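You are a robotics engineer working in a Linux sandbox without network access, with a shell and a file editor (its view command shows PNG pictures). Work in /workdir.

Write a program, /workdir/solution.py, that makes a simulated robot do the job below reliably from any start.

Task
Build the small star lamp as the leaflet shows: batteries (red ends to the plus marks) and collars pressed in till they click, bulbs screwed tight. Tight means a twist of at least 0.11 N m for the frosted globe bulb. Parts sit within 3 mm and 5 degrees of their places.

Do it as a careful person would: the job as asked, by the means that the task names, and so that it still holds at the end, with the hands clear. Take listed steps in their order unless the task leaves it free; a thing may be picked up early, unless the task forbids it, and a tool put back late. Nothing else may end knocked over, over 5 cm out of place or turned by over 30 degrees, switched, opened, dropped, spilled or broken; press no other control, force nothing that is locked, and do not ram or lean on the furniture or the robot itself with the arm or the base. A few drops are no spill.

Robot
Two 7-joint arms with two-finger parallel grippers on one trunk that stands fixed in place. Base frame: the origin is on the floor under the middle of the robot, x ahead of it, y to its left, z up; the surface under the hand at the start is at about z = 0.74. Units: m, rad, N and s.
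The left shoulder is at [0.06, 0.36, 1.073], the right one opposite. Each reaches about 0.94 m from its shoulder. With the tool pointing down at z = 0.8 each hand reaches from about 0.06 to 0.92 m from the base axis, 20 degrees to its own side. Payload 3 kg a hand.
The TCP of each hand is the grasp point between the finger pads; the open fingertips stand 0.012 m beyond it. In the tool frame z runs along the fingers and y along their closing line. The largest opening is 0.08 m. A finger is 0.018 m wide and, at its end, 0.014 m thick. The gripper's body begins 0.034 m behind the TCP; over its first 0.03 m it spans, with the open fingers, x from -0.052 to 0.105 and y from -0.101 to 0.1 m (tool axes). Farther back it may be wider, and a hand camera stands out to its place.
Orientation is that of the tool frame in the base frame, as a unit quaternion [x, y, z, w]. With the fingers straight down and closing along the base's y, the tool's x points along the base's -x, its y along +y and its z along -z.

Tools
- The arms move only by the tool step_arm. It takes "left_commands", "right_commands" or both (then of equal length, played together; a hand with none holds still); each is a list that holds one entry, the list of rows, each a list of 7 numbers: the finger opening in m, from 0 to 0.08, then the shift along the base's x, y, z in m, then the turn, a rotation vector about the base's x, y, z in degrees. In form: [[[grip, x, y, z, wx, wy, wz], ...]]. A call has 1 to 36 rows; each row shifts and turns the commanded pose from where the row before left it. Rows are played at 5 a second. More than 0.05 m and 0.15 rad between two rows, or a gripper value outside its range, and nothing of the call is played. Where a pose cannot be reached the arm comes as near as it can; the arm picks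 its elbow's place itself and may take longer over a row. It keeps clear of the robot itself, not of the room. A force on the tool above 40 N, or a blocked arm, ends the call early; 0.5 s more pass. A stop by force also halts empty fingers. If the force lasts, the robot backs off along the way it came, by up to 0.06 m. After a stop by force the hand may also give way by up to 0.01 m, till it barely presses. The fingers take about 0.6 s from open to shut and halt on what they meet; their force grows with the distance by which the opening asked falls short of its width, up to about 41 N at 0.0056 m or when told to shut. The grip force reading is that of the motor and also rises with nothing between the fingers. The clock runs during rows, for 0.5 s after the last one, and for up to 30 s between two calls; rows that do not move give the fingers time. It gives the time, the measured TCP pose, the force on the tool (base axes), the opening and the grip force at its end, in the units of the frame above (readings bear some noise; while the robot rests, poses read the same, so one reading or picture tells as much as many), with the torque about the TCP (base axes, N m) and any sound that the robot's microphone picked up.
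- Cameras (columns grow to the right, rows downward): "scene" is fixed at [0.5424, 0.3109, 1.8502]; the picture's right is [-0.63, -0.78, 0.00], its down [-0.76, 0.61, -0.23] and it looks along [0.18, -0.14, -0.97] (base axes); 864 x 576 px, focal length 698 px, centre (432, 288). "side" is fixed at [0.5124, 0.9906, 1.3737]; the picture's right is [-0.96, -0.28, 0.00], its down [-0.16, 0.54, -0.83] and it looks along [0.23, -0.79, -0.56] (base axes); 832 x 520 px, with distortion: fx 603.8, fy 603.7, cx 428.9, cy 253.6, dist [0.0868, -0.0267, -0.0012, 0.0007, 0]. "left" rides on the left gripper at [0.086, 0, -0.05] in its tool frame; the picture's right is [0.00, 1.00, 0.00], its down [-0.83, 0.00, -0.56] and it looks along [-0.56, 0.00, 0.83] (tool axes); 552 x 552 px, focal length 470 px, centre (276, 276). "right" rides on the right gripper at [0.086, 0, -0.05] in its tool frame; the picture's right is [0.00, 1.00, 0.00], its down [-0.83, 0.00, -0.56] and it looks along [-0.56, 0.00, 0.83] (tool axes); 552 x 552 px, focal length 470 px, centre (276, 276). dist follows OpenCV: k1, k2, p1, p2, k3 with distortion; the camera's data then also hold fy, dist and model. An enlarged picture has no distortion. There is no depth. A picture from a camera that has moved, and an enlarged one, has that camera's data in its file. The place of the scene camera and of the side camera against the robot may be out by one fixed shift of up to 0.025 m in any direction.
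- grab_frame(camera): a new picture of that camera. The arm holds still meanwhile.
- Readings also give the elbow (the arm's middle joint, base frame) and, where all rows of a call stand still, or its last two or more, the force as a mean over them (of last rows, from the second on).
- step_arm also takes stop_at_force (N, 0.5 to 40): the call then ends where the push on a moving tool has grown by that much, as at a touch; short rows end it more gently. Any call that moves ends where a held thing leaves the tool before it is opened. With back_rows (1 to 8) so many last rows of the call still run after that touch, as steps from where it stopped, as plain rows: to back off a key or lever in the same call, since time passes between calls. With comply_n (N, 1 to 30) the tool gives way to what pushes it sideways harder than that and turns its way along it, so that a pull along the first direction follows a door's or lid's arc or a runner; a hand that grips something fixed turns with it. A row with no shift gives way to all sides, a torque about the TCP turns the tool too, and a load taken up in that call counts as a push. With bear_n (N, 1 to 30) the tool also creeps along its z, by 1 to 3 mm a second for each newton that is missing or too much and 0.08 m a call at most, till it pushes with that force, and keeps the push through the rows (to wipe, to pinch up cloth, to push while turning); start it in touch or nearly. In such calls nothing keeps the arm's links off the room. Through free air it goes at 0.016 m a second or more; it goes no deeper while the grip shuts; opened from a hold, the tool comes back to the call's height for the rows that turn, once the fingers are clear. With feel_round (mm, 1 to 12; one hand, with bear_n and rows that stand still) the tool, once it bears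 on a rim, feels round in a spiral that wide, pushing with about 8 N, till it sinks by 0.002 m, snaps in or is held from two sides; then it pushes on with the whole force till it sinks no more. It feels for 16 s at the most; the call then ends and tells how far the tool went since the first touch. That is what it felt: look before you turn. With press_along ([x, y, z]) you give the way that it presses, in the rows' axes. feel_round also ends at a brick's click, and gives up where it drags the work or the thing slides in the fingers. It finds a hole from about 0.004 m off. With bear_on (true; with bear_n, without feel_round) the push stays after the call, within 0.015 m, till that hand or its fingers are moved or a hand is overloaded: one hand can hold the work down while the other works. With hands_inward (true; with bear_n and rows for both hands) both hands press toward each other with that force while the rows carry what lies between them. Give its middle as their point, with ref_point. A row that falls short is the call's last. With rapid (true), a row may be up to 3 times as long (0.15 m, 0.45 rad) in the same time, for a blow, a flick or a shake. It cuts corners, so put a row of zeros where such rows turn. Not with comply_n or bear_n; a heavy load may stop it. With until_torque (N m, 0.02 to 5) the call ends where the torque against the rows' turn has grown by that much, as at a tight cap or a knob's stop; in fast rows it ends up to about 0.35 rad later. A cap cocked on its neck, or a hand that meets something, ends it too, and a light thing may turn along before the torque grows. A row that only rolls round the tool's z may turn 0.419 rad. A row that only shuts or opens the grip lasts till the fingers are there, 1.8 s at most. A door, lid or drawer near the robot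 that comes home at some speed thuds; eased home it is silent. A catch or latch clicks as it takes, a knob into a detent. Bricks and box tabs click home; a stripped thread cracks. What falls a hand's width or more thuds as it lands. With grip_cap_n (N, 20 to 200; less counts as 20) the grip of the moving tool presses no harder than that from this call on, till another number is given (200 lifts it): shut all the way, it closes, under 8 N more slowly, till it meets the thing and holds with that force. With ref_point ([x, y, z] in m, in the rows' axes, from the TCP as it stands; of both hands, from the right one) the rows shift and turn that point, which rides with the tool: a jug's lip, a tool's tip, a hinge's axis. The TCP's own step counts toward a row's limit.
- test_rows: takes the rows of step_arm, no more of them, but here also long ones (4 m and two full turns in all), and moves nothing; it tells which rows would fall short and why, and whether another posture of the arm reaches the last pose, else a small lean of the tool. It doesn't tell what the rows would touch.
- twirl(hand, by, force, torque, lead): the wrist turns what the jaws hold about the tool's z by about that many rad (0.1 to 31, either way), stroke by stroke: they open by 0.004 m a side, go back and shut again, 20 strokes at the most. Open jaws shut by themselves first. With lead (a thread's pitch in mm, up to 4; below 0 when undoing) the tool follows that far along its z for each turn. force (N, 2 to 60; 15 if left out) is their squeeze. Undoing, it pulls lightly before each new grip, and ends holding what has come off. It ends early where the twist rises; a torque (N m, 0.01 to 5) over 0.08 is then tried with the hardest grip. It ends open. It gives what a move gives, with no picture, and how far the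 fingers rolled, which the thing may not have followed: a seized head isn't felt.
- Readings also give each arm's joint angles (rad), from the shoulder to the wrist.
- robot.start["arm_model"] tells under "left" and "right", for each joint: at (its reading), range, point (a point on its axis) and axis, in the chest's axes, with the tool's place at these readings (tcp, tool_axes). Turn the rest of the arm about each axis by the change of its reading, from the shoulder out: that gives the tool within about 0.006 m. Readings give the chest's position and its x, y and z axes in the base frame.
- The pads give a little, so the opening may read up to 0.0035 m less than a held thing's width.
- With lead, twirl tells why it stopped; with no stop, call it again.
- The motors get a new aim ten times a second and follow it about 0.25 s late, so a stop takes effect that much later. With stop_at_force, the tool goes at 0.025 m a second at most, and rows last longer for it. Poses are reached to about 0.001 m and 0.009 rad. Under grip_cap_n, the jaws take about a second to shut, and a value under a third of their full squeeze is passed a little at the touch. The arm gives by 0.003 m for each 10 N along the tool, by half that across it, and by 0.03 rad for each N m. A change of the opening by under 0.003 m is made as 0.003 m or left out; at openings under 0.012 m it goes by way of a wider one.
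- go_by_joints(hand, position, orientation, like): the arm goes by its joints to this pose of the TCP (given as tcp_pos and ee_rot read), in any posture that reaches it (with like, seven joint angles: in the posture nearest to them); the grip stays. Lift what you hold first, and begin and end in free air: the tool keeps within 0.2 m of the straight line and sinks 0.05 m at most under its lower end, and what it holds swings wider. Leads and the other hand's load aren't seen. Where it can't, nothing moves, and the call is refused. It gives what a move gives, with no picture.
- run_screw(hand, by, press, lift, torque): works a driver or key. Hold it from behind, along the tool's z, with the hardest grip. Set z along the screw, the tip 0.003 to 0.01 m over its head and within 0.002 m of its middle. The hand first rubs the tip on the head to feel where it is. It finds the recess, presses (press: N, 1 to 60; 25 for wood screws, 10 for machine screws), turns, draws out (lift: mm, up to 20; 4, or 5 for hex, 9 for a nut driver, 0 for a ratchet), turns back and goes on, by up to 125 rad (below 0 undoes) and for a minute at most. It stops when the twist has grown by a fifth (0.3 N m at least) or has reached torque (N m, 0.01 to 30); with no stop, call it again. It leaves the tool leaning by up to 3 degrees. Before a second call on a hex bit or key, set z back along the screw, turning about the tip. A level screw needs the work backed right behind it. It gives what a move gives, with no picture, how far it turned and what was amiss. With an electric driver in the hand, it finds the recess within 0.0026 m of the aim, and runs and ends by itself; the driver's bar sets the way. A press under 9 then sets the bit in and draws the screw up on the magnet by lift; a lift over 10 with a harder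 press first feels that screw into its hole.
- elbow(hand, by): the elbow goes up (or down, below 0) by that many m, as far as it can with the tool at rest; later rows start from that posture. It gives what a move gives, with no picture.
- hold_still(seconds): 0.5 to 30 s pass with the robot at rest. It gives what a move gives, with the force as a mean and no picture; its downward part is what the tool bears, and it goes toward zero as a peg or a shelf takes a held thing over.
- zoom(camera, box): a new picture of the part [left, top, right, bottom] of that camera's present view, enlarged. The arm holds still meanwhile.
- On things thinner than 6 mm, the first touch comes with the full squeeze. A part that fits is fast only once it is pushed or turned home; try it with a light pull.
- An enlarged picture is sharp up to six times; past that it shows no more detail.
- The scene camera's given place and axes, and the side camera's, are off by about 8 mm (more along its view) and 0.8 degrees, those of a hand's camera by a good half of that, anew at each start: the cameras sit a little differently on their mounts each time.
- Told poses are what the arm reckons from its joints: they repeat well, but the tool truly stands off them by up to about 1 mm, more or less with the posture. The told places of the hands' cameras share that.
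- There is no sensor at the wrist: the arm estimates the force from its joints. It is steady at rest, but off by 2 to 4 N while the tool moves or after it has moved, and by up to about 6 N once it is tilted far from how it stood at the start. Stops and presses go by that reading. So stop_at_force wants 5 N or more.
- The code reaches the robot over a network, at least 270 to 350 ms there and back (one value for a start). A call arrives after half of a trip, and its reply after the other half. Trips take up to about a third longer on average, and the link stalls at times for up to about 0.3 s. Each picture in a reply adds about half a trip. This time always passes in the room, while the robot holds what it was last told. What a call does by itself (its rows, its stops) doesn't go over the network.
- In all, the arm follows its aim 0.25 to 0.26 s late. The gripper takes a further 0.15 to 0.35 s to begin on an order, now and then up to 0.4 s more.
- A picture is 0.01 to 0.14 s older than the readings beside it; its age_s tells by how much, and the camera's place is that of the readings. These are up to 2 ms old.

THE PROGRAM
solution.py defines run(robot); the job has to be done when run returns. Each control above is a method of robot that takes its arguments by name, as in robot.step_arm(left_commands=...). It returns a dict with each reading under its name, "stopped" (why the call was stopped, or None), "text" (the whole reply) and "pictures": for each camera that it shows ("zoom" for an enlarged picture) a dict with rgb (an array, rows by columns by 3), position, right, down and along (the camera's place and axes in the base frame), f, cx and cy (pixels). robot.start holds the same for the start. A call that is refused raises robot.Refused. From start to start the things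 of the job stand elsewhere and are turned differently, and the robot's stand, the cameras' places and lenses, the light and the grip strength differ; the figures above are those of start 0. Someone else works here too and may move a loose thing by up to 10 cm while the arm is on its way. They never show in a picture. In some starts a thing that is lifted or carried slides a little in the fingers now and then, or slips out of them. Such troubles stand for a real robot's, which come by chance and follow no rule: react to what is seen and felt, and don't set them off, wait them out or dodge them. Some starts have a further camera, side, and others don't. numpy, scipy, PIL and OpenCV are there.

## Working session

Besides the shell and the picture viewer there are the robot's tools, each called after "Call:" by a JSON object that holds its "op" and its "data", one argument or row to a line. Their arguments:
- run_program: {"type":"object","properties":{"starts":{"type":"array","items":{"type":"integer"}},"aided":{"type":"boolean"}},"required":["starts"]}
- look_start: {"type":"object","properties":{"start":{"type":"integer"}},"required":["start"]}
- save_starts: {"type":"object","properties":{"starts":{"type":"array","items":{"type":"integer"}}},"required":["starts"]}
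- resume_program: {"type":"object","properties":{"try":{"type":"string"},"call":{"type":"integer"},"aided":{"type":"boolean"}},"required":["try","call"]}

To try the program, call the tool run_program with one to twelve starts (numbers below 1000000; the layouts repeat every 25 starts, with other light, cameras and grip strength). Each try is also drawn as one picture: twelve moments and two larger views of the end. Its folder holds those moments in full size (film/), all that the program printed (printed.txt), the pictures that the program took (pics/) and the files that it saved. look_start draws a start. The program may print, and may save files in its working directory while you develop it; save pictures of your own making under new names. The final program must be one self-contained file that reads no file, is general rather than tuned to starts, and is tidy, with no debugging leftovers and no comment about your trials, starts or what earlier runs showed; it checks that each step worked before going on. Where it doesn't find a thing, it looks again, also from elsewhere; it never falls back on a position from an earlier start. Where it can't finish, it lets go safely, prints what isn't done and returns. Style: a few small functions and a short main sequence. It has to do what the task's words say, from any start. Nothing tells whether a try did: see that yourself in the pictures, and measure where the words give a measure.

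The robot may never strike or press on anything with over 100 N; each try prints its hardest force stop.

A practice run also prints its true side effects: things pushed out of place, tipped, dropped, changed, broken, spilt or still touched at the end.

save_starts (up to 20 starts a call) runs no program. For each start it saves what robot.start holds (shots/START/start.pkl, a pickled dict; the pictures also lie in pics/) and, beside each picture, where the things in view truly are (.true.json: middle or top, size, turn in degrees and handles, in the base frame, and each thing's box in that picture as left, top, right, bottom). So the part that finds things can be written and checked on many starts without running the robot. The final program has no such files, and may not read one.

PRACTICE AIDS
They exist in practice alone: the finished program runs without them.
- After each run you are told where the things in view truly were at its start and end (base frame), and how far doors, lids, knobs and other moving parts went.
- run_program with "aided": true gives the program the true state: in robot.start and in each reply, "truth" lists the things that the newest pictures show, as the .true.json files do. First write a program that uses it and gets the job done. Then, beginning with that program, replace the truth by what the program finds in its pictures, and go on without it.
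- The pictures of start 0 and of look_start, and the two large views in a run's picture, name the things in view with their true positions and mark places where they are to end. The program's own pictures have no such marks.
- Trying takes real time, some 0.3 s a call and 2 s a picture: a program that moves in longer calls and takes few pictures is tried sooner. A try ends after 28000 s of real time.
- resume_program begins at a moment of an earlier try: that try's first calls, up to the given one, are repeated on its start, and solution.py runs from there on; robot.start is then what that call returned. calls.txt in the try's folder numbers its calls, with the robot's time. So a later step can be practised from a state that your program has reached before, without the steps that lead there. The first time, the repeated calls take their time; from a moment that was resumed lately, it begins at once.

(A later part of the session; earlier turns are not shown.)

```bash
cd /workdir; cat src/b_hand.py; cat src/z_hook.py; cat dev/lv.py
```

```text
# ---------------------------------------------------------------- the hands

class Setback(Exception):
    """A step did not work out and may be tried again."""


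DOWN = frame(turn=(0, np.pi, 0))
CAMERA = frame((0.086, 0, -0.05), (0, -34.2 * DEG, 0)) @ frame(turn=90 * DEG * UP)
SIGHT = apply(CAMERA, [0, -0.12, 1]) - CAMERA[:3, 3]
ARM_LENGTH = 0.697


def stance(position, heading, lean):
    """A tool pose: pointing down, turned to the heading, then tipped by the rotation vector lean."""
    return frame(position, lean) @ frame(turn=heading * UP) @ DOWN


def backed(pose, distance):
    return pose @ frame(-distance * UP)


class Hand:
    """One arm. Its pose is where it was last measured, its aim where it has been told to be."""

    def __init__(self, robot, side):
        self.robot, self.side = robot, side
        self.sign = 1 if side == "left" else -1
        self.shoulder = np.array([0.06, 0.36 * self.sign, 1.073])
        self.heading = (-45 if side == "left" else 180) * DEG
        self.gains, self.mount = white_balance(robot.start["pictures"][side]), np.eye(4)
        self.grip, self.clicks, self.load, self.bias = 0.08, 0, None, np.zeros(3)
        self.read(robot.start)
        self.aim = self.pose

    def read(self, reply):
        turn = Rotation.from_quat(reply[self.side + "_ee_rot"]).as_rotvec()
        self.pose = frame(reply[self.side + "_tcp_pos"] + self.bias, turn)
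        self.opening = reply[self.side + "_opening"]
        self.torque = reply[self.side + "_torque"][2]
        self.clicks += "snap" in (reply.get("heard") or "")

    def look(self):
        """Takes a picture, and brings the hand's readings into line with its camera's place."""
        view = View(self.robot.grab_frame(camera=self.side)["pictures"][self.side], self.mount, self.gains)
        self.aim = view.told @ np.linalg.inv(CAMERA)
        self.bias = self.bias + (self.aim - self.pose)[:3, 3]
        self.pose = self.aim
        view.hide_below(apply(self.pose, [0.011, 0, 0.014]))
        return view

    def play(self, rows, **options):
        """Plays rows of shift and turn (rad) at the present grip; tells whether they were stopped."""
        for first in range(0, len(rows), 36):
            batch = [[self.grip, *map(float, row[:3]), *map(float, np.degrees(row[3:]))] for row in rows[first:first + 36]]
            reply = self.robot.step_arm(**{self.side + "_commands": [batch]}, **options)
            self.read(reply)
            if reply["stopped"]:
                self.aim = self.pose
                return True
        for row in rows:
            self.aim = frame(self.aim[:3, 3] + row[:3], turn_of(frame(turn=row[3:]) @ self.aim))
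        return False

    def jaws(self, opening):
        self.grip = opening
        self.play([np.zeros(6)])

    def bearing(self, point):
        return np.arctan2(point[1] - self.shoulder[1], point[0] - self.shoulder[0])

    def parts_of(self, pose):
        """Position, heading and lean of a pose, the heading taken within the wrist's range."""
        axis = np.cross(-UP, pose[:3, 2])
        lean = axis / np.sinc(np.arccos(np.clip(-pose[2, 2], -1, 1)) / np.pi)
        middle = self.bearing(pose[:3, 3]) - self.sign * 45 * DEG
        return np.r_[pose[:3, 3], middle + wrapped(yaw_of(frame(turn=-lean) @ pose @ DOWN) - middle), lean]

    def move(self, *targets, pace=0.04, **options):
        """Goes through the poses in straight lines, pace metres a row at most."""
        path = [self.aim]
        for target in targets:
            start, change = self.parts_of(path[-1]), self.parts_of(target) - self.parts_of(path[-1])
            turning = np.linalg.norm(change[4:]) * 1.2 + abs(change[3])
            count = int(max(np.linalg.norm(change[:3]) / pace, turning / 0.14)) + 1
            path += [stance(at[:3], at[3], at[4:]) for at in start + np.outer(np.arange(1, count + 1) / count, change)]
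        return self.play([np.r_[b[:3, 3] - a[:3, 3], turn_of(b[:3, :3] @ a[:3, :3].T)]
                          for a, b in zip(path, path[1:])], **options)

    def reach(self, *targets):
        """Moves through free air, and makes sure that the hand has arrived."""
        for _ in range(3):
            if self.move(*targets):
                raise Setback(f"the {self.side} hand was stopped on its way")
            targets = targets[-1:]
            if abs(weighed(np.linalg.inv(self.pose) @ targets[0], 3 * MM, DEG)).max() < 1:
                return
            self.aim = self.pose
        raise Setback(f"the {self.side} hand can't reach {targets[0][:3, 3].round(3)}")

    def travel(self, target, height=TABLE + 0.115):
        """Goes to the pose by way of a height that clears the work."""
        ends = [shifted(pose, (height - pose[2, 3]) * UP) for pose in (self.aim, target) if pose[2, 3] < height]
        self.reach(*ends, target)

    def feel(self, *targets, force=12):
        """Goes slowly through the poses till it meets that force; tells whether it did."""
        return self.move(*targets, pace=4 * MM, stop_at_force=force)

    def feel_round(self):
        """Bears on a rim with what it holds, and circles till that sinks in."""
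        self.play([np.zeros(6)] * 3, bear_n=8, feel_round=4, press_along=[0, 0, -1])
        self.aim = self.pose

    def press(self, force, depth=0.035):
        """Presses down, drawing in a little, since the arm gives way outward under load."""
        way = -UP - 0.2 * level(self.bearing(self.aim[:3, 3]))
        return self.feel(shifted(self.aim, depth * way), force=force)

    def rise(self, height):
        self.move(shifted(self.pose, height * UP), pace=0.02)

    def can_reach(self, pose):
        arm = apply(pose, -0.207 * UP) - self.shoulder
        across = arm - (arm @ pose[:3, 2]) * pose[:3, 2]
        return np.linalg.norm(arm - 0.088 * across / np.linalg.norm(across)) < ARM_LENGTH

    def aimed(self, position, heading, pitch=0.0):
        """The pose at that heading from the arm's bearing; a pitch tips the fingers to the camera's side."""
        return frame(position, (self.bearing(position) + heading) * UP) @ DOWN @ frame(turn=(0, pitch, 0))

    def leaning(self, position, heading, lean):
        """The pose at that heading from the arm's bearing, leaning away from the shoulder."""
        bearing = self.bearing(position)
        return stance(position, bearing + heading, -lean * level(bearing + 90 * DEG))

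    def look_at(self, point, distance, heading=None, least_lean=0):
        """Aims the camera at the point from that far off and takes a picture."""
        heading = self.heading if heading is None else heading
        for lean in np.arange(20 if heading == 180 * DEG else least_lean, 41, 2) * DEG:
            pose = self.leaning(point, heading, lean) @ frame(-distance * SIGHT - CAMERA[:3, 3])
            if self.can_reach(pose):
                break
        self.travel(pose)
        return self.look()

    def park(self):
        place = np.array([0.52, 0.47 if self.side == "left" else -0.3, TABLE + 0.25])
        if np.linalg.norm(self.pose[:3, 3] - place) > 0.02:
            self.travel(self.leaning(place, self.parts_of(self.pose)[3] - self.bearing(self.pose[:3, 3]), 0))


# ================= development hooks (not in the final program) =================
import pickle as _pk, time as _time, traceback as _tb
_S = dict(t=0.0, n=0, truth=None, calls=0, w0=_time.time())
def _f(T): return f"{(T[:3,3]*1000).round(1).tolist()} {np.degrees(turn_of(T)).round(1).tolist()}".replace(', ',' ')
def _log(*a): print(f"[{_S['t']:6.1f} c{_S['calls']}]", *a)
def _why(t): return '' if not t else 'STOP' if 'as much as was asked' in t else t.split('): ',1)[-1][:110]
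class _Robot:
    def __init__(s, r): s._r = r; s.start = r.start; s.Refused = r.Refused
    def __getattr__(s, name):
        def call(**k):
            r = getattr(s._r, name)(**k); _S['t'] = r.get('time_s', _S['t']); _S['calls'] += 1; _S['last'] = r
            if r.get('truth'): _S['truth'] = r['truth']
            sd = 'left' if 'left_commands' in k else 'right'
            short = [l for l in r['text'].split('\n') if 'short' in l or 'reach' in l]
            if name == 'step_arm' and (r['stopped'] or r.get('heard') or short or k.get('stop_at_force', 18) != 18):
                _log('    ', sd[0], [b for a, b in k.items() if 'commands' not in a], r[sd+'_tcp_pos'], 'f', r[sd+'_ft_force'], 'tq', r[sd+'_torque'][2], 'op', r[sd+'_opening'], _why(r['stopped']), r.get('heard') or '', [x[:120] for x in short] or '')
            return r
        return call
def _near(point, word):
    T = [t for t in (_S['truth'] or []) if word in t['name']]
    if not T: return ''
    t = min(T, key=lambda t: np.linalg.norm(np.array(t['centre']) - point)); return f"truth {t['centre']} yaw {t['yaw']} tilt {t.get('tilt')}"
_W = dict(pan='pan', face='face', collar='collar', bulb='globe', battery='blue b')
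_look = Hand.look
def _look2(s):
    v = _look(s); _S['n'] += 1; v.n = _S['n']; p = dict(_S['last']['pictures'][s.side])
    p.update(mount=s.mount, gains=s.gains, pose=s.pose, opening=s.opening, truth=_S['last'].get('truth'), lamp=getattr(_S.get('job'), 'lamp', None), call=_S['calls'], bias=s.bias, load=s.load and (s.load.kind.name, s.load.held))
    p['rgb'] = cv2.imencode('.png', p['rgb'])[1]; _pk.dump(p, open(f"v{v.n:03d}.pkl", 'wb')); return v
Hand.look = _look2
_refine = refine
def refine(*a, **k):
    _S['fit'] = _refine(*a, **k); return _S['fit']
def _wrap(name, after, owner=None):
    f = getattr(owner, name) if owner else globals()[name]
    def g(*a, **k):
        r = f(*a, **k); after(r, *a, **k); return r
    g.__name__ = name
    setattr(owner, name, g) if owner else globals().__setitem__(name, g)
_wrap('sight', lambda r, job, v, kind: (r or hasattr(v,'n')) and _log(f"  v{getattr(v,'n',0)} sight", kind.name, [(p[:3,3]*1000).round(1).tolist() for p in r]), Job)
_wrap('track_lamp', lambda r, job, v, *a: _log(f"  v{v.n} lamp", _f(_S['fit'][0]), 'q %.2f' % _S['fit'][1]), Job)
_ls = least_squares
def least_squares(*a, **k):
    r = _ls(*a, **k)
    if len(r.x) == 9: _log('  calib res', r.fun.round(1).reshape(-1, 6).tolist())
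    return r
_wrap('calibrate', lambda r, job, h: _log('  mount', h.side, _f(h.mount), 'lamp', _f(job.lamp), _near(job.lamp[:3,3], 'pan')))
_wrap('look_closely', lambda r, job, h, kind, *g: _log(f"  v{r[0].n} close", _f(r[1]), 'q %.2f' % _S['fit'][1], _near(r[1][:3,3], _W[kind.name])))
def _rel(h):
    kind, held, _ = h.load; T = [t for t in (_S['truth'] or []) if _W[kind.name] in t['name']]
    if not T: return ''
    p = h.pose @ held; t = min(T, key=lambda t: np.linalg.norm(np.array(t['centre']) - p[:3,3]))
    return f"true-est {(apply(np.linalg.inv(p), t['centre'])*1000).round(1).tolist()} yaw {wrapped(t['yaw']*DEG - yaw_of(p))/DEG:.0f} tilt {t.get('tilt')}"
_wrap('grasp', lambda r, h, kind, part, g: _log(f"  v{_S['n']} grasp held", _f(h.load.held), 'bias', (h.bias*1000).round(1), 'op', h.opening, _rel(h)))
_ch = check_hold
def check_hold(h, v):
    old = h.load.held; _ch(h, v)
    _log(f"  v{v.n} hold change", _f(np.linalg.inv(h.pose @ old) @ _S['fit'][0]), 'op', h.opening, 'q %.2f' % _S['fit'][1], 'TAKEN' * (old is not h.load.held), _rel(h))
_wrap('set_down', lambda r, job, h, seat: _log('  set down off', _f(np.linalg.inv(job.lamp @ seat) @ h.pose @ h.load.held)))
_wrap('bulb_height', lambda r, job, v, i: _log(f"  v{v.n} bulb {i} height", r and round(r*1000, 2), 'off', ((_S['fit'][0][:3,3]-job.socket(i))*1000).round(1), 'q %.2f' % _S['fit'][1], _near(job.socket(i, 0.06), 'globe')))
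_wrap('twist', lambda r, h, angle, *a, **k: _log('    twist %.0f tq %.2f' % (angle/DEG, h.torque), 'before', _f(_S['fit'][0]), 'q %.2f' % _S['fit'][1]))
_wrap('snug_up', lambda r, job, h: _log('    snug', _f(_S['fit'][0]), 'q %.2f' % _S['fit'][1]))
_sb = Setback.__init__
def _sb2(s, *a):
    _sb(s, *a); _S['fails'] = _S.get('fails', 0) + 1; _log('!!!! setback', *a)
    if _S['fails'] > _S.get('maxfail', 99): raise RuntimeError('dev: too many setbacks')
Setback.__init__ = _sb2
_attempt = attempt
def attempt(job, step, *a):
    _S['job'] = job; _log('==', step.__name__, [x for x in a if isinstance(x, (int, np.integer))], 'wall %.0f' % (_time.time()-_S['w0']))
    _S['k'] = _S.get('k', 0) + 1
    if _S.get('resume') and _S['k'] <= _S['resume']['k']: return
    if _S.get('stop') in (step.__name__, _S['k']): raise Setback('dev stop')
    r = _attempt(job, step, *a)
    plain = lambda o: {a: {k.name: v for k, v in b.items()} if a == 'spare' else b for a, b in vars(o).items() if a not in ('robot', 'left', 'right')}
    _pk.dump(dict(k=_S['k'], calls=_S['calls'], n=_S['n'], job=plain(job), left=plain(job.left), right=plain(job.right)), open(f"state{_S['calls']:04d}.pkl", 'wb'))
    return r
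_init = Job.__init__
def _init2(s, robot):
    st = _S.get('resume')
    if not st: return _init(s, robot)
    _S['calls'], _S['n'] = st['calls'], st['n']; s.doubts = []; s.bulbs = set(); vars(s).update(st['job']); s.spare = {k: s.spare[k.name] for k in HOLDS if k.name in s.spare}
    for side in ('left', 'right'):
        h = Hand.__new__(Hand); h.load = None; h.bias = np.zeros(3); vars(h).update(st[side]); h.aim = st[side].get('aim', h.pose); h.robot = robot; setattr(s, side, h)
Job.__init__ = _init2
_run = run
def run(robot):
    print('wall start', _time.strftime('%H:%M:%S'))
    try: _run(_Robot(robot))
    except Exception: print(_tb.format_exc())
    _log('end wall %.0f' % (_time.time()-_S['w0']))
import sys, pickle, glob, os
sys.path.insert(0,'/workdir/src'); sys.path.insert(0,'/workdir/dev')
import numpy as np, cv2
_src=''.join(open(f'/workdir/src/{n}.py').read() for n in ('a_vision','b_hand','c_job'))
exec(compile(_src,'sol','exec'))
def rundir(r): 
    return r if '/' in str(r) else sorted(glob.glob(f'/workdir/runs/{int(r):03d}_*'))[0]
def load(r,n,mount=None):
    d=rundir(r); f=glob.glob(f'{d}/**/v{n:03d}.pkl',recursive=True)[0]
    p=pickle.load(open(f,'rb')); p['rgb']=cv2.imdecode(p['rgb'],1)
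    v=View(p,p['mount'] if mount is None else mount,p['gains']); v.p=p; v.n=n
    v.hide_below(apply(p['pose'],[0.011,0,0.014]))
    return v
def F(T): return f"{(T[:3,3]*1000).round(1).tolist()} {np.degrees(turn_of(T)).round(2).tolist()}".replace(', ',' ')
def pic(v,items=(),box=None,size=552,label=None):
    im=v.p['rgb'][...,::-1].copy()
    x0,y0,x1,y1=box or (0,0,552,552); s=size/(x1-x0)
    im=cv2.resize(im[y0:y1,x0:x1],None,fx=s,fy=s,interpolation=cv2.INTER_CUBIC)
    for k,(shape,pose) in enumerate(items):
        rows=shape(apply(np.linalg.inv(pose),v.camera[:3,3]))
        for u in v.project(apply(pose,rows[:,:3])):
            cv2.circle(im,(int((u[0]+.5-x0)*s*8),int((u[1]+.5-y0)*s*8)),8,[(0,255,0),(255,0,255),(0,255,255)][k%3],-1,cv2.LINE_AA,3)
    cv2.putText(im,label or f'v{v.n}',(4,16),0,0.55,(255,255,255),2)
    cv2.putText(im,label or f'v{v.n}',(4,16),0,0.55,(0,0,0),1)
    return im
def sheet(ims,name,cols=4):
    h=max(i.shape[0] for i in ims); w=max(i.shape[1] for i in ims)
    rows=(len(ims)+cols-1)//cols; S=np.zeros((rows*h,cols*w,3),np.uint8)
    for k,i in enumerate(ims): S[k//cols*h:k//cols*h+i.shape[0],k%cols*w:k%cols*w+i.shape[1]]=i
    cv2.imwrite(f'/workdir/view/{name}.png',S)
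if __name__=='__main__':
    r=sys.argv[1]; size=int(sys.argv[2]); cols=int(sys.argv[3])
    sheet([pic(load(r,int(n)),size=size) for n in sys.argv[4:]],'v',cols)
```

```bash
cd /workdir; cat src/c_job.py
```

```text
# ---------------------------------------------------------------- keeping track of the work

LOOKOUTS = [np.array([x, y, TABLE]) for x in (0.66, 0.82) for y in (-0.25, 0.0, 0.25, 0.5)]
FLAT = (10, 10, 1, 0, 0, 5)


class Job:
    def __init__(self, robot):
        self.left, self.right = Hand(robot, "left"), Hand(robot, "right")
        self.lamp = None
        self.spare, self.last_seen, self.bulbs, self.doubts = {}, {}, set(), []
        for hand in (self.right, self.left):
            view = View(robot.start["pictures"][hand.side], hand.mount, hand.gains)
            for kind in (LAMP, FACE, COLLAR, BULB, BATTERY):
                self.sight(view, kind)

    def take_turn(self, hand):
        """Clears the other hand out of this one's way."""
        (self.right if hand is self.left else self.left).park()
        return hand

    def sight(self, view, kind):
        """The poses of the loose things of a kind that the view shows."""
        found, large = [], kind in (LAMP, FACE)
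        for guess in spot(view, kind, TABLE + kind.rest, 0.25 if large else 0.45)[:7]:
            shown = self.past_bulbs(view, guess) if kind is LAMP else view
            pose, merit = refine(shown, kind.shape, guess, (10, 10, 5 * large, 0, 0, 8 * (len(kind.yaws) > 1)))
            if merit > (0.52 if kind is COLLAR else 0.62) and abs(pose[2, 3] - guess[2, 3]) < 0.02 and all(apart(pose[:3, 3], p[:3, 3]) > 0.02 for p in found):
                found.append(pose)
        if self.lamp is not None and kind is not LAMP:
            found = [pose for pose in found if apart(pose[:3, 3], self.lamp[:3, 3]) > 0.085]
        if found:
            self.last_seen[kind.name] = np.mean([pose[:3, 3] for pose in found], 0)
        return found

    def search(self, hand, kind):
        """Looks over the table, first where the kind was last seen, till it finds one or more."""
        first = self.last_seen.get(kind.name, LOOKOUTS[1])
        for point in [first] + sorted(LOOKOUTS, key=lambda point: apart(point, first)):
            if apart(point, hand.shoulder) < 0.95:
                found = self.sight(hand.look_at(point, 0.36), kind)
                if found:
                    return found
        raise Setback(f"no {kind.name} is to be seen")

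    def numbered(self, lamp):
        """The lamp's pose with its five like points numbered as before."""
        change = 0 if self.lamp is None else yaw_of(lamp) - yaw_of(self.lamp)
        return frame([*lamp[:2, 3], TABLE], (yaw_of(lamp) + wrapped(change, 72 * DEG) - change) * UP)

    def past_bulbs(self, view, lamp):
        """The view less what the bulbs of a lamp at that pose cover."""
        centres = [SOCKETS[index] + height * UP for index in self.bulbs for height in (0.06, 0.076)]
        return view.without(apply(self.numbered(lamp), np.reshape(centres, (-1, 3))), GLOBE + 3 * MM)

    def update_lamp(self, pose):
        self.lamp = self.numbered(pose)
        self.last_seen[LAMP.name] = self.lamp[:3, 3]

    def track_lamp(self, view, doubt=5 * MM):
        """Measures the lamp anew; tells whether it is about where it was."""
        pose, merit = refine(self.past_bulbs(view, self.lamp), lamp_shape, self.lamp, (10, 10, 0.3, 0, 0, 5), doubt)
        if merit > 0.5:
            self.update_lamp(pose)
        return merit > 0.5

    def find_lamp(self, hand):
        self.update_lamp(self.search(hand, LAMP)[0])

    def watch(self, hand):
        """Sets the hand aside where its camera overlooks the lamp."""
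        return self.track_lamp(hand.look_at(self.lamp[:3, 3] + 0.03 * UP, 0.42, 0, 26))

    def socket(self, index, height=0.0):
        return apply(self.lamp, SOCKETS[index] + height * UP)


def calibrate(job, hand):
    """Finds how the hand's camera sits on its mount, from views of the lamp from three sides."""
    job.take_turn(hand)
    views, sightings = [], []
    for heading, distance in ((60, 0.33), (-40, 0.26), (-140, 0.2)) if hand is job.left else ((180, 0.26), (90, 0.2), (0, 0.33)):
        known = job.last_seen.get(LAMP.name)
        view = hand.look_at(known + 0.03 * UP, distance, heading * DEG) if known is not None else None
        found = job.sight(view, LAMP) if view else []
        if not found:
            job.find_lamp(hand)
            raise Setback("the pan was not where it had been seen")
        job.update_lamp(found[0])
        views.append(view)
        sightings.append(np.linalg.inv(view.camera) @ refine(view, lamp_shape, job.lamp, (20, 20, 20, 3, 3, 5))[0])

    def unpack(x):
        return frame(x[:3], x[3:6]), job.lamp @ frame((*x[6:8], 0), x[8] * UP)

    def errors(x):
        mount, lamp = unpack(x)
        return np.concatenate([weighed(np.linalg.inv(lamp) @ view.told @ mount @ seen, 0.3 * MM, 0.12 * DEG)
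                               for view, seen in zip(views, sightings)] + [weighed(mount, 4 * MM, 0.4 * DEG)])

    fit = least_squares(errors, np.zeros(9), x_scale=0.01)
    if abs(fit.fun).max() > 5:
        raise Setback("the views of the pan disagree")
    hand.mount, lamp = unpack(fit.x)
    job.update_lamp(lamp)
    return views


def find_plus_side(job, hand, views):
    """Numbers the lamp's points so that its plus marks lie where PLUS_MARKS has them."""
    turns = [job.lamp @ frame(turn=angle * UP) for angle in FIFTHS]
    votes = [sum(view.sample(view.red > 0.4, view.project(apply(lamp, PLUS_MARKS), view.told @ hand.mount)).sum()
                 for view in views) for lamp in turns]
    if max(votes) < 1.5:
        raise Setback("the plus marks are not to be seen")
    job.lamp = turns[np.argmax(votes)]


# ---------------------------------------------------------------- taking a part and setting it on the lamp

# The grip's height over the part's origin; the jaws when coming, holding and letting go; and the part's height
# over its seat when lined up, when lowered, and at the most when it has found its way in.
Hold = namedtuple("Hold", "above opening width release hover lowered caught")
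HOLDS = {BATTERY: Hold(*np.array([9.5, 30, 13, 16.5, 16, 5, 8.5]) * MM),
         FACE: Hold(*np.array([19.5, 45, 23.3, 40, 22, -3, 3.5]) * MM),
         COLLAR: Hold(*np.array([10.5, 43, 29.3, 40, 19, 4.5, 8]) * MM),
         BULB: Hold(*np.array([0, 46, 32.8, 46, 12, -3, 3.5]) * MM)}
Load = namedtuple("Load", "kind held source")


def next_spare(job, hand, kind, order):
    if not job.spare.get(kind):
        job.spare[kind] = job.search(hand, kind)
    job.spare[kind].sort(key=lambda pose: order(pose[:3, 3]))
    return job.spare[kind].pop(0)


def look_closely(job, hand, kind, part, grip_on):
    """Goes to just short of the grip on the part, till two looks agree on where it lies."""
    hand.grip = HOLDS[kind].opening
    for _ in range(4):
        hand.travel(backed(grip_on(part), 0.07))
        view, expected = hand.look(), part[:3, 3]
        part = min(job.sight(view, kind), key=lambda pose: apart(pose[:3, 3], expected), default=None)
        if part is not None and apart(part[:3, 3], expected) < 4 * MM:
            return view, part
        job.spare[kind] = []
        if part is None:
            break
    raise Setback(f"the {kind.name} is no longer where it was")


def close_on(hand, kind, grip):
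    hand.reach(backed(grip, 0.02))
    if hand.feel(grip, force=18):
        raise Setback(f"the fingers met something beside the {kind.name}")
    hand.jaws(0.0)
    if abs(hand.opening - HOLDS[kind].width) > 2.5 * MM:
        raise Setback(f"the fingers missed the {kind.name}")


def grasp(hand, kind, part, grip):
    """Closes the fingers on the part, which centres it between them."""
    close_on(hand, kind, grip)
    hand.look()
    hand.load = Load(kind, np.linalg.inv(hand.pose) @ part, hand.pose)
    hand.load.held[1, 3] = 0


def let_go(hand):
    hand.jaws(HOLDS[hand.load.kind].release)
    hand.load = None


def check_hold(hand, view):
    """Follows the held part if the view shows that it has slid in the fingers."""
    kind, held, _ = hand.load
    if abs(hand.opening - HOLDS[kind].width) > 4 * MM:
        raise Setback(f"the {kind.name} slipped out of the fingers")
    pose, merit = refine(view.whole(), kind.shape, hand.pose @ held, (0, 2, 5, 0, 0, 2 * (kind is FACE)), 4 * MM)
    if merit > 0.6 and np.linalg.norm((pose - hand.pose @ held)[:3, 3]) > 2.2 * MM:
        hand.load = hand.load._replace(held=np.linalg.inv(hand.pose) @ pose)


def over_seat(job, hand, seat, height):
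    """The hand's pose that holds its load that far above the seat."""
    return shifted(job.lamp @ seat @ np.linalg.inv(hand.load.held), height * UP)


def line_up(job, hand, seat):
    """Brings the held part to just above its seat on the lamp, measuring both on the way."""
    kind = hand.load.kind
    for _ in range(3):
        hand.travel(backed(over_seat(job, hand, seat, HOLDS[kind].hover), 0.04), TABLE + (0.145 if kind is BULB else 0.095))
        view = hand.look()
        check_hold(hand, view)
        view = job.right.look() if kind is FACE else view
        view.hide(kind, hand.pose @ hand.load.held)
        if job.track_lamp(view):
            hand.reach(over_seat(job, hand, seat, HOLDS[kind].hover))
            return check_hold(hand, hand.look())
        job.find_lamp(job.take_turn(job.right) if kind is FACE else hand)
        if kind is FACE:
            job.watch(job.right)
    raise Setback("the lamp can't be made out")


def set_down(job, hand, seat):
    """Lowers the held part into its seat, feeling for it if the part lands on an edge."""
    hold = HOLDS[hand.load.kind]

    def caught():
        return hand.pose[2, 3] < over_seat(job, hand, seat, hold.caught)[2, 3]

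    for _ in range(2):
        line_up(job, hand, seat)
        hand.feel(over_seat(job, hand, seat, hold.hover), over_seat(job, hand, seat, hold.lowered))
        if not caught():
            hand.feel_round()
        if caught():
            return
        hand.rise(hold.hover)
    raise Setback(f"the {hand.load.kind.name} won't go into its place")


def press_home(hand, clicks, forces):
    """Presses down with rising force till a click more than that count is heard."""
    for force in forces:
        if hand.clicks == clicks:
            hand.press(force)
    return hand.clicks > clicks


def fingertips_on(hand, point):
    """The hand's pose, turned as it is, with the lower edge of its fingertips on the point."""
    edge = np.array([7.5 * MM * np.clip(-hand.aim[2, 0] / 0.1, -1, 1), 0, 12 * MM])
    return shifted(hand.aim, point - apply(hand.aim, edge))


def clear_hand(hand):
    """Puts what the hand still holds back where it came from, and lifts the hand off the work."""
    if hand.load and hand.opening > 8 * MM:
        hand.travel(shifted(hand.load.source, 0.02 * UP), TABLE + 0.145)
        hand.feel(hand.load.source)
    hand.load = None
    if hand.grip == 0:
        hand.jaws(hand.opening + 8 * MM)
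    if hand.pose[2, 3] < TABLE + 0.115:
        hand.rise(0.05)


def pitch_for(hand, stops, pitches):
    """The first pitch with which the hand reaches all of these (position, heading) stops."""
    for pitch in np.array(pitches) * DEG:
        if all(hand.can_reach(hand.aimed(position, heading, pitch)) for position, heading in stops):
            return pitch
    return pitches[-1] * DEG


def grip_along(hand, kind, part, goal):
    """A grip with the camera behind the part's x axis, pitched so that the hand also reaches the goal."""
    stops = [(pose[:3, 3] + HOLDS[kind].above * UP, yaw_of(pose) - hand.bearing(pose[:3, 3])) for pose in (part, goal)]
    return hand.aimed(*stops[0], pitch_for(hand, stops, range(0, -31, -2)))


# ---------------------------------------------------------------- the leaflet's steps

def find_pan(job):
    find_plus_side(job, job.left, calibrate(job, job.left))


def fit_battery(job, index):
    hand = job.take_turn(job.left)
    seat = frame(SLOTS[index], -90 * DEG * UP)
    part = next_spare(job, hand, BATTERY, lambda point: -point[0])
    part = look_closely(job, hand, BATTERY, part, lambda part: grip_along(hand, BATTERY, part, job.lamp @ seat))[1]
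    grasp(hand, BATTERY, part, grip_along(hand, BATTERY, part, job.lamp @ seat))
    clicks = hand.clicks
    set_down(job, hand, seat)
    if press_home(hand, clicks, (22,)):
        hand.press(12, 4 * MM)
    let_go(hand)
    if hand.clicks == clicks:
        hand.reach(fingertips_on(hand, (job.lamp @ seat)[:3, 3] + 18 * MM * UP))
        hand.jaws(0.0)
    if not press_home(hand, clicks, (30, 40)):
        job.doubts.append("a battery was not heard to click")
    hand.rise(0.05)


def stand_by(job):
    job.watch(job.take_turn(job.right))


def lay_face(job):
    hand = job.left
    stand_by(job)

    def squared(pose):
        """Of the five like poses, the one that suits the wrist."""
        off = yaw_of(pose) - hand.bearing(pose[:3, 3]) + 20 * DEG
        return pose @ frame(turn=(wrapped(off, 72 * DEG) - off) * UP)

    seat = shifted(np.linalg.inv(job.lamp) @ squared(job.lamp), FACE_SEAT * UP)
    part = squared(next_spare(job, hand, FACE, lambda point: 0))
    hand.grip = HOLDS[FACE].opening
    found = job.sight(hand.look_at(part[:3, 3], 0.25, yaw_of(part) - hand.bearing(part[:3, 3])), FACE)
    if not found:
        raise Setback("the face is no longer where it was")
    part = squared(frame([*found[0][:2, 3], TABLE], yaw_of(found[0]) * UP))
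    grip = grip_along(hand, FACE, part, job.lamp @ seat)
    hand.travel(backed(grip, 0.05))
    grasp(hand, FACE, part, grip)
    set_down(job, hand, seat)
    let_go(hand)
    hand.rise(0.05)


BETWEEN_ARMS = frame((0.66, 0.145, TABLE), 5 * DEG * UP)


def draw_near(job):
    """Slides the lamp by the face's knob to where both hands reach all of its sockets."""
    if apart(job.lamp[:3, 3], BETWEEN_ARMS[:3, 3]) < 0.015:
        return
    hand = job.take_turn(job.left)
    hand.grip = HOLDS[FACE].opening
    if not job.track_lamp(hand.look_at(job.lamp[:3, 3] + 0.03 * UP, 0.22, 0)):
        job.find_lamp(hand)
    knob = frame(job.lamp[:3, 3] + FACE_SEAT * UP, hand.bearing(job.lamp[:3, 3]) * UP)
    grip = grip_along(hand, FACE, knob, knob)
    hand.travel(backed(grip, 0.04))
    close_on(hand, FACE, grip)
    held = np.linalg.inv(hand.aim) @ job.lamp
    turned = job.lamp @ frame(turn=wrapped(yaw_of(BETWEEN_ARMS) - yaw_of(job.lamp), 72 * DEG) * UP)
    way = (BETWEEN_ARMS - job.lamp)[:3, 3]
    hand.move(*[shifted(turned, way * axes) @ np.linalg.inv(held) for axes in ([1, 0, 0], [1, 1, 0])], pace=0.015)
    job.lamp = hand.pose @ held
    job.update_lamp(job.lamp)
    hand.jaws(HOLDS[FACE].release)
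    hand.rise(0.05)


def roomy_heading(hand, view, centre, opening):
    """The heading at which the open fingers stand on bare table on both sides of the centre."""
    bare = (abs(view.yellow - 0.5) < 0.09) & (view.red < 0.35)
    pads = np.array([[x, side * (opening / 2 + y), 0] for x in np.linspace(-14, 14, 5) * MM
                     for y in np.linspace(2, 19, 5) * MM for side in (-1, 1)])

    def crowding(heading):
        spots = apply(frame([*centre[:2], TABLE], (hand.bearing(centre) + heading) * UP), pads)
        pixels = [view.project(spots + height * UP) for height in (0, 12 * MM)]
        return np.minimum(*[view.sample(~bare & view.clear, at) for at in pixels]).mean() + 0.02 * abs(heading - hand.heading)

    return min(np.arange(90, 201, 10) * DEG, key=crowding)


def take_round(job, hand, kind, goal, pitches):
    """Picks up the collar or bulb that is farthest left; returns the goal, turned to suit the hand."""
    hold = HOLDS[kind]
    part = next_spare(job, hand, kind, lambda point: -point[1] if kind is COLLAR else apart(point, hand.shoulder))
    place = apply(job.lamp, goal)

    def grip_on(part, heading=hand.heading):
        stops = [(part[:3, 3] + hold.above * UP, heading), (place + hold.above * UP, hand.heading)]
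        return hand.aimed(*stops[0], pitch_for(hand, stops, pitches))

    view, part = look_closely(job, hand, kind, part, grip_on)
    heading = roomy_heading(hand, view, part[:3, 3], hold.opening) if kind is COLLAR else hand.heading
    grasp(hand, kind, frame(part[:3, 3], (hand.bearing(part[:3, 3]) + heading) * UP), grip_on(part, heading))
    return frame(goal, (hand.bearing(place) + hand.heading - yaw_of(job.lamp)) * UP)


def fit_collar(job, index):
    if not job.right.can_reach(job.right.aimed(job.socket(index, SOCKET_TOP), job.right.heading, 24 * DEG)):
        draw_near(job)
    hand = job.take_turn(job.right)
    seat = take_round(job, hand, COLLAR, SOCKETS[index] + 37 * MM * UP, range(16, 33))
    clicks = hand.clicks
    set_down(job, hand, seat)
    top = np.r_[(hand.aim @ hand.load.held)[:2, 3], TABLE + 52 * MM]
    let_go(hand)
    if hand.clicks == clicks:
        hand.reach(fingertips_on(hand, top))
        hand.jaws(0.024)
    if not press_home(hand, clicks, (30, 40, 40)):
        job.doubts.append("a collar was not heard to click")
    hand.rise(0.04)


LOOSE_BULB, TIGHT_BULB, THREAD = 77 * MM, 68.54 * MM, 2.82 * MM
WOUND_UP, STROKE = 105 * DEG, 295 * DEG


def bulb_height(job, view, index):
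    """How high the middle of the bulb in that socket stands over the table; None where there is none."""
    for height in (LOOSE_BULB, TIGHT_BULB):
        pose, merit = refine(view, globe_shape, frame(job.socket(index, height)), (3, 3, 5, 0, 0, 0), 5 * MM)
        if merit > 0.55 and apart(pose[:3, 3], job.socket(index)) < 4 * MM:
            return pose[2, 3] - TABLE
    return None


def stand_bulb(job, index):
    hand = job.take_turn(job.right)
    set_down(job, hand, take_round(job, hand, BULB, SOCKETS[index] + LOOSE_BULB * UP, range(10, 46)))
    let_go(hand)
    hand.reach(backed(hand.aim, 0.065))
    if bulb_height(job, hand.look(), index) is None:
        raise Setback("the bulb does not stand in its socket")
    job.bulbs.add(index)


def twist(hand, angle, step, **options):
    """Turns the hand clockwise about its axis, following the thread; tells whether it was stopped."""
    count = int(np.ceil(angle / step))
    return hand.play([np.array([0, 0, -THREAD / (2 * np.pi), 0, 0, -1]) * angle / count] * count, **options)


def make_room(hand, angle):
    """Takes a fresh grip on the bulb unless the wrist can still turn by that angle."""
    turned = hand.bearing(hand.aim[:3, 3]) + WOUND_UP - hand.parts_of(hand.aim)[3]
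    if turned + angle > STROKE + 5 * DEG:
        hand.jaws(HOLDS[BULB].opening)
        hand.play([np.r_[np.zeros(5), turned / 13]] * 13)
    if hand.grip:
        hand.jaws(0.0)


def spin_down(hand, angle):
    """Spins the bulb down the free part of its thread, stroke by stroke."""
    while angle > 0:
        stroke = min(angle, STROKE)
        make_room(hand, stroke)
        if twist(hand, stroke, 23 * DEG, until_torque=0.3):
            return
        angle -= stroke


def snug_up(job, hand):
    """Twists on in small steps till the bulb drags the whole lamp round, which takes about 0.35 N m."""
    def lamp_yaw():
        pose, merit = refine(job.past_bulbs(job.right.look(), job.lamp), lamp_shape, job.lamp, (15, 15, 0.3, 0, 0, 8), 14 * MM)
        return yaw_of(job.numbered(pose)) - yaw_of(job.lamp), merit

    make_room(hand, 60 * DEG)
    before = lamp_yaw()
    for _ in range(20):
        make_room(hand, 8 * DEG)
        twist(hand, 8 * DEG, 4 * DEG)
        yaw, merit = lamp_yaw()
        if wrapped(before[0] - yaw) > 2 * DEG or merit < 0.6 * before[1] or hand.torque > 0.5:
            return


def look_at_bulb(job, hand, index):
    """Measures the lamp from over the socket, and how high the bulb stands in it."""
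    for _ in range(3):
        hand.travel(hand.aimed(job.socket(index, LOOSE_BULB + 0.06), WOUND_UP))
        view = hand.look()
        if job.track_lamp(view):
            return bulb_height(job, view, index)
        job.find_lamp(hand)
    raise Setback("the lamp can't be made out")


def tighten_bulb(job, index):
    hand = job.left
    hand.grip = HOLDS[BULB].opening
    height = look_at_bulb(job, hand, index)
    if height is None:
        raise Setback("the socket holds no bulb")
    yaw = yaw_of(job.lamp)
    hand.reach(hand.aimed(job.socket(index, min(height, LOOSE_BULB)), WOUND_UP))
    drop = LOOSE_BULB - TIGHT_BULB if height > LOOSE_BULB - 2 * MM else height - TIGHT_BULB - MM
    spin_down(hand, drop / THREAD * 2 * np.pi - 10 * DEG)
    snug_up(job, hand)
    strained = hand.torque > 0.5
    hand.jaws(HOLDS[BULB].opening)
    hand.rise(0.075)
    view = hand.look()
    if not job.track_lamp(view, 14 * MM):
        job.find_lamp(hand)
    height = bulb_height(job, view, index)
    if not (strained or wrapped(yaw - yaw_of(job.lamp)) > 1.5 * DEG) or height is None or height > TIGHT_BULB + 2 * MM:
        raise Setback("the bulb is not tight yet")


def attempt(job, step, *arguments):
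    for _ in range(5):
        try:
            return step(job, *arguments)
        except Setback as setback:
            print(f"{step.__name__}: {setback}")
            job.spare.clear()
            for hand in (job.left, job.right):
                clear_hand(hand)
    raise Setback(f"{step.__name__} failed")


def by_distance(job, hand):
    return sorted(range(5), key=lambda index: apart(job.socket(index), hand.shoulder))


def run(robot):
    job = Job(robot)
    try:
        attempt(job, find_pan)
        for index in range(2):
            attempt(job, fit_battery, index)
        attempt(job, calibrate, job.right)
        attempt(job, lay_face)
        for index in by_distance(job, job.right):
            attempt(job, fit_collar, index)
        attempt(job, draw_near)
        for index in by_distance(job, job.right)[::-1]:
            attempt(job, stand_bulb, index)
        attempt(job, stand_by)
        for index in range(5):
            attempt(job, tighten_bulb, index)
    except Setback as setback:
        print("Not finished:", setback)
    for doubt in job.doubts:
        print("Not certain:", doubt)
    job.left.park()
    job.right.park()
```

```bash
cd /workdir/runs; for d in 025_start{4,5,6,7,8,9,10,11,12,13,14,15}; do echo "== $d"; grep -E '!!!!|TAKEN|Not certain|Not finished|feel|Traceback|\[8, 4' $d/printed.txt | cut -c1-210; done; ls 025_start7 | head -60
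```

```text
== 025_start4
[ 197.2 c107]      r [8, 4, [0, 0, -1]] [0.6888, 0.0736, 0.7892] f [1.9, -2.0, 0.2] tq 0.34 op 0.0294 it sank and bears again, or is held from two sides; the commanded pose is now the measured one  
[ 265.6 c148] !!!! setback the collar is no longer where it was
== 025_start5
[ 158.9 c96]      r [8, 4, [0, 0, -1]] [0.7574, 0.092, 0.795] f [0.9, 1.2, 2.1] tq -0.07 op 0.029 it sank and bears again, or is held from two sides; the commanded pose is now the measured one  
[ 438.4 c279] !!!! setback the bulb is not tight yet
== 025_start6
== 025_start7
[  95.6 c57] !!!! setback the left hand can't reach [ 0.647 -0.156  1.007]
[ 113.8 c69] !!!! setback the left hand can't reach [ 0.647 -0.156  1.007]
[ 132.7 c81] !!!! setback the left hand can't reach [ 0.647 -0.156  1.007]
[ 149.4 c93] !!!! setback the left hand can't reach [ 0.647 -0.156  1.007]
[ 166.3 c105] !!!! setback the left hand can't reach [ 0.647 -0.156  1.007]
[ 166.3 c105] !!!! setback lay_face failed
Not finished: lay_face failed
== 025_start8
[  97.6 c58] !!!! setback the left hand was stopped on its way
[ 129.7 c79]      l [8, 4, [0, 0, -1]] [0.7076, 0.1326, 0.7852] f [1.7, -1.0, -0.1] tq 0.06 op 0.023 it sank and bears again, or is held from two sides; the commanded pose is now the measured one  
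== 025_start9
[ 416.5 c260] !!!! setback the bulb is not tight yet
== 025_start10
[ 100.4 c62]   v22 hold change [0.0 0.3 -2.4] [0.0 -0.0 -0.9] op 0.0231 q 0.62 TAKEN true-est [11.8, -0.3, 12.5] yaw -91 tilt 1
[ 440.6 c292] !!!! setback the bulb is not tight yet
[ 501.9 c344] !!!! setback the bulb is not tight yet
[ 610.5 c426] !!!! setback the bulb is not tight yet
[ 791.6 c548] !!!! setback the bulb is not tight yet
== 025_start11
== 025_start12
[ 139.3 c80]      r [8, 4, [0, 0, -1]] [0.6728, 0.0803, 0.7893] f [0.5, -0.5, 0.9] tq -0.06 op 0.0296 it sank and bears again, or is held from two sides; the commanded pose is now the measured one  
[ 463.3 c294] !!!! setback the bulb is not tight yet
[ 549.7 c366] !!!! setback the bulb is not tight yet
== 025_start13
[ 114.5 c64]      l [8, 4, [0, 0, -1]] [0.7034, 0.1226, 0.7851] f [0.3, 0.4, 1.4] tq -0.03 op 0.0232 it sank and bears again, or is held from two sides; the commanded pose is now the measured one  
== 025_start14
[ 136.3 c80]      r [8, 4, [0, 0, -1]] [0.7217, 0.1094, 0.7912] f [-0.1, -0.2, 0.8] tq 0.13 op 0.0293 it sank and bears again, or is held from two sides; the commanded pose is now the measured one  
[ 239.3 c140]      r [8, 4, [0, 0, -1]] [0.7372, 0.1541, 0.7968] f [1.6, -1.3, 1.7] tq 0.04 op 0.0293 it sank and bears again, or is held from two sides; the commanded pose is now the measured one  
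[ 252.2 c147]      r [8, 4, [0, 0, -1]] [0.7331, 0.1495, 0.7934] f [0.3, -0.2, 0.4] tq -0.02 op 0.0293 it sank and bears again, or is held from two sides; the commanded pose is now the measured one  
== 025_start15
[  98.4 c56] !!!! setback the fingers missed the face
[ 182.0 c109]      r [8, 4, [0, 0, -1]] [0.6932, 0.1625, 0.7886] f [-0.9, 0.9, 1.1] tq 0.12 op 0.03 it sank and bears again, or is held from two sides; the commanded pose is now the measured one  
calls.txt
film
film.png
pics
printed.txt
solution.py
state0007.pkl
state0024.pkl
state0039.pkl
state0046.pkl
v001.pkl
v002.pkl
v003.pkl
v004.pkl
v005.pkl
v006.pkl
v007.pkl
v008.pkl
v009.pkl
v010.pkl
v011.pkl
v012.pkl
v013.pkl
v014.pkl
v015.pkl
v016.pkl
v017.pkl
v018.pkl
v019.pkl
v020.pkl
v021.pkl
v022.pkl
v023.pkl
v024.pkl
v025.pkl
v026.pkl
v027.pkl
v028.pkl
v029.pkl
v030.pkl
v031.pkl
v032.pkl
v033.pkl
v034.pkl
v035.pkl
```

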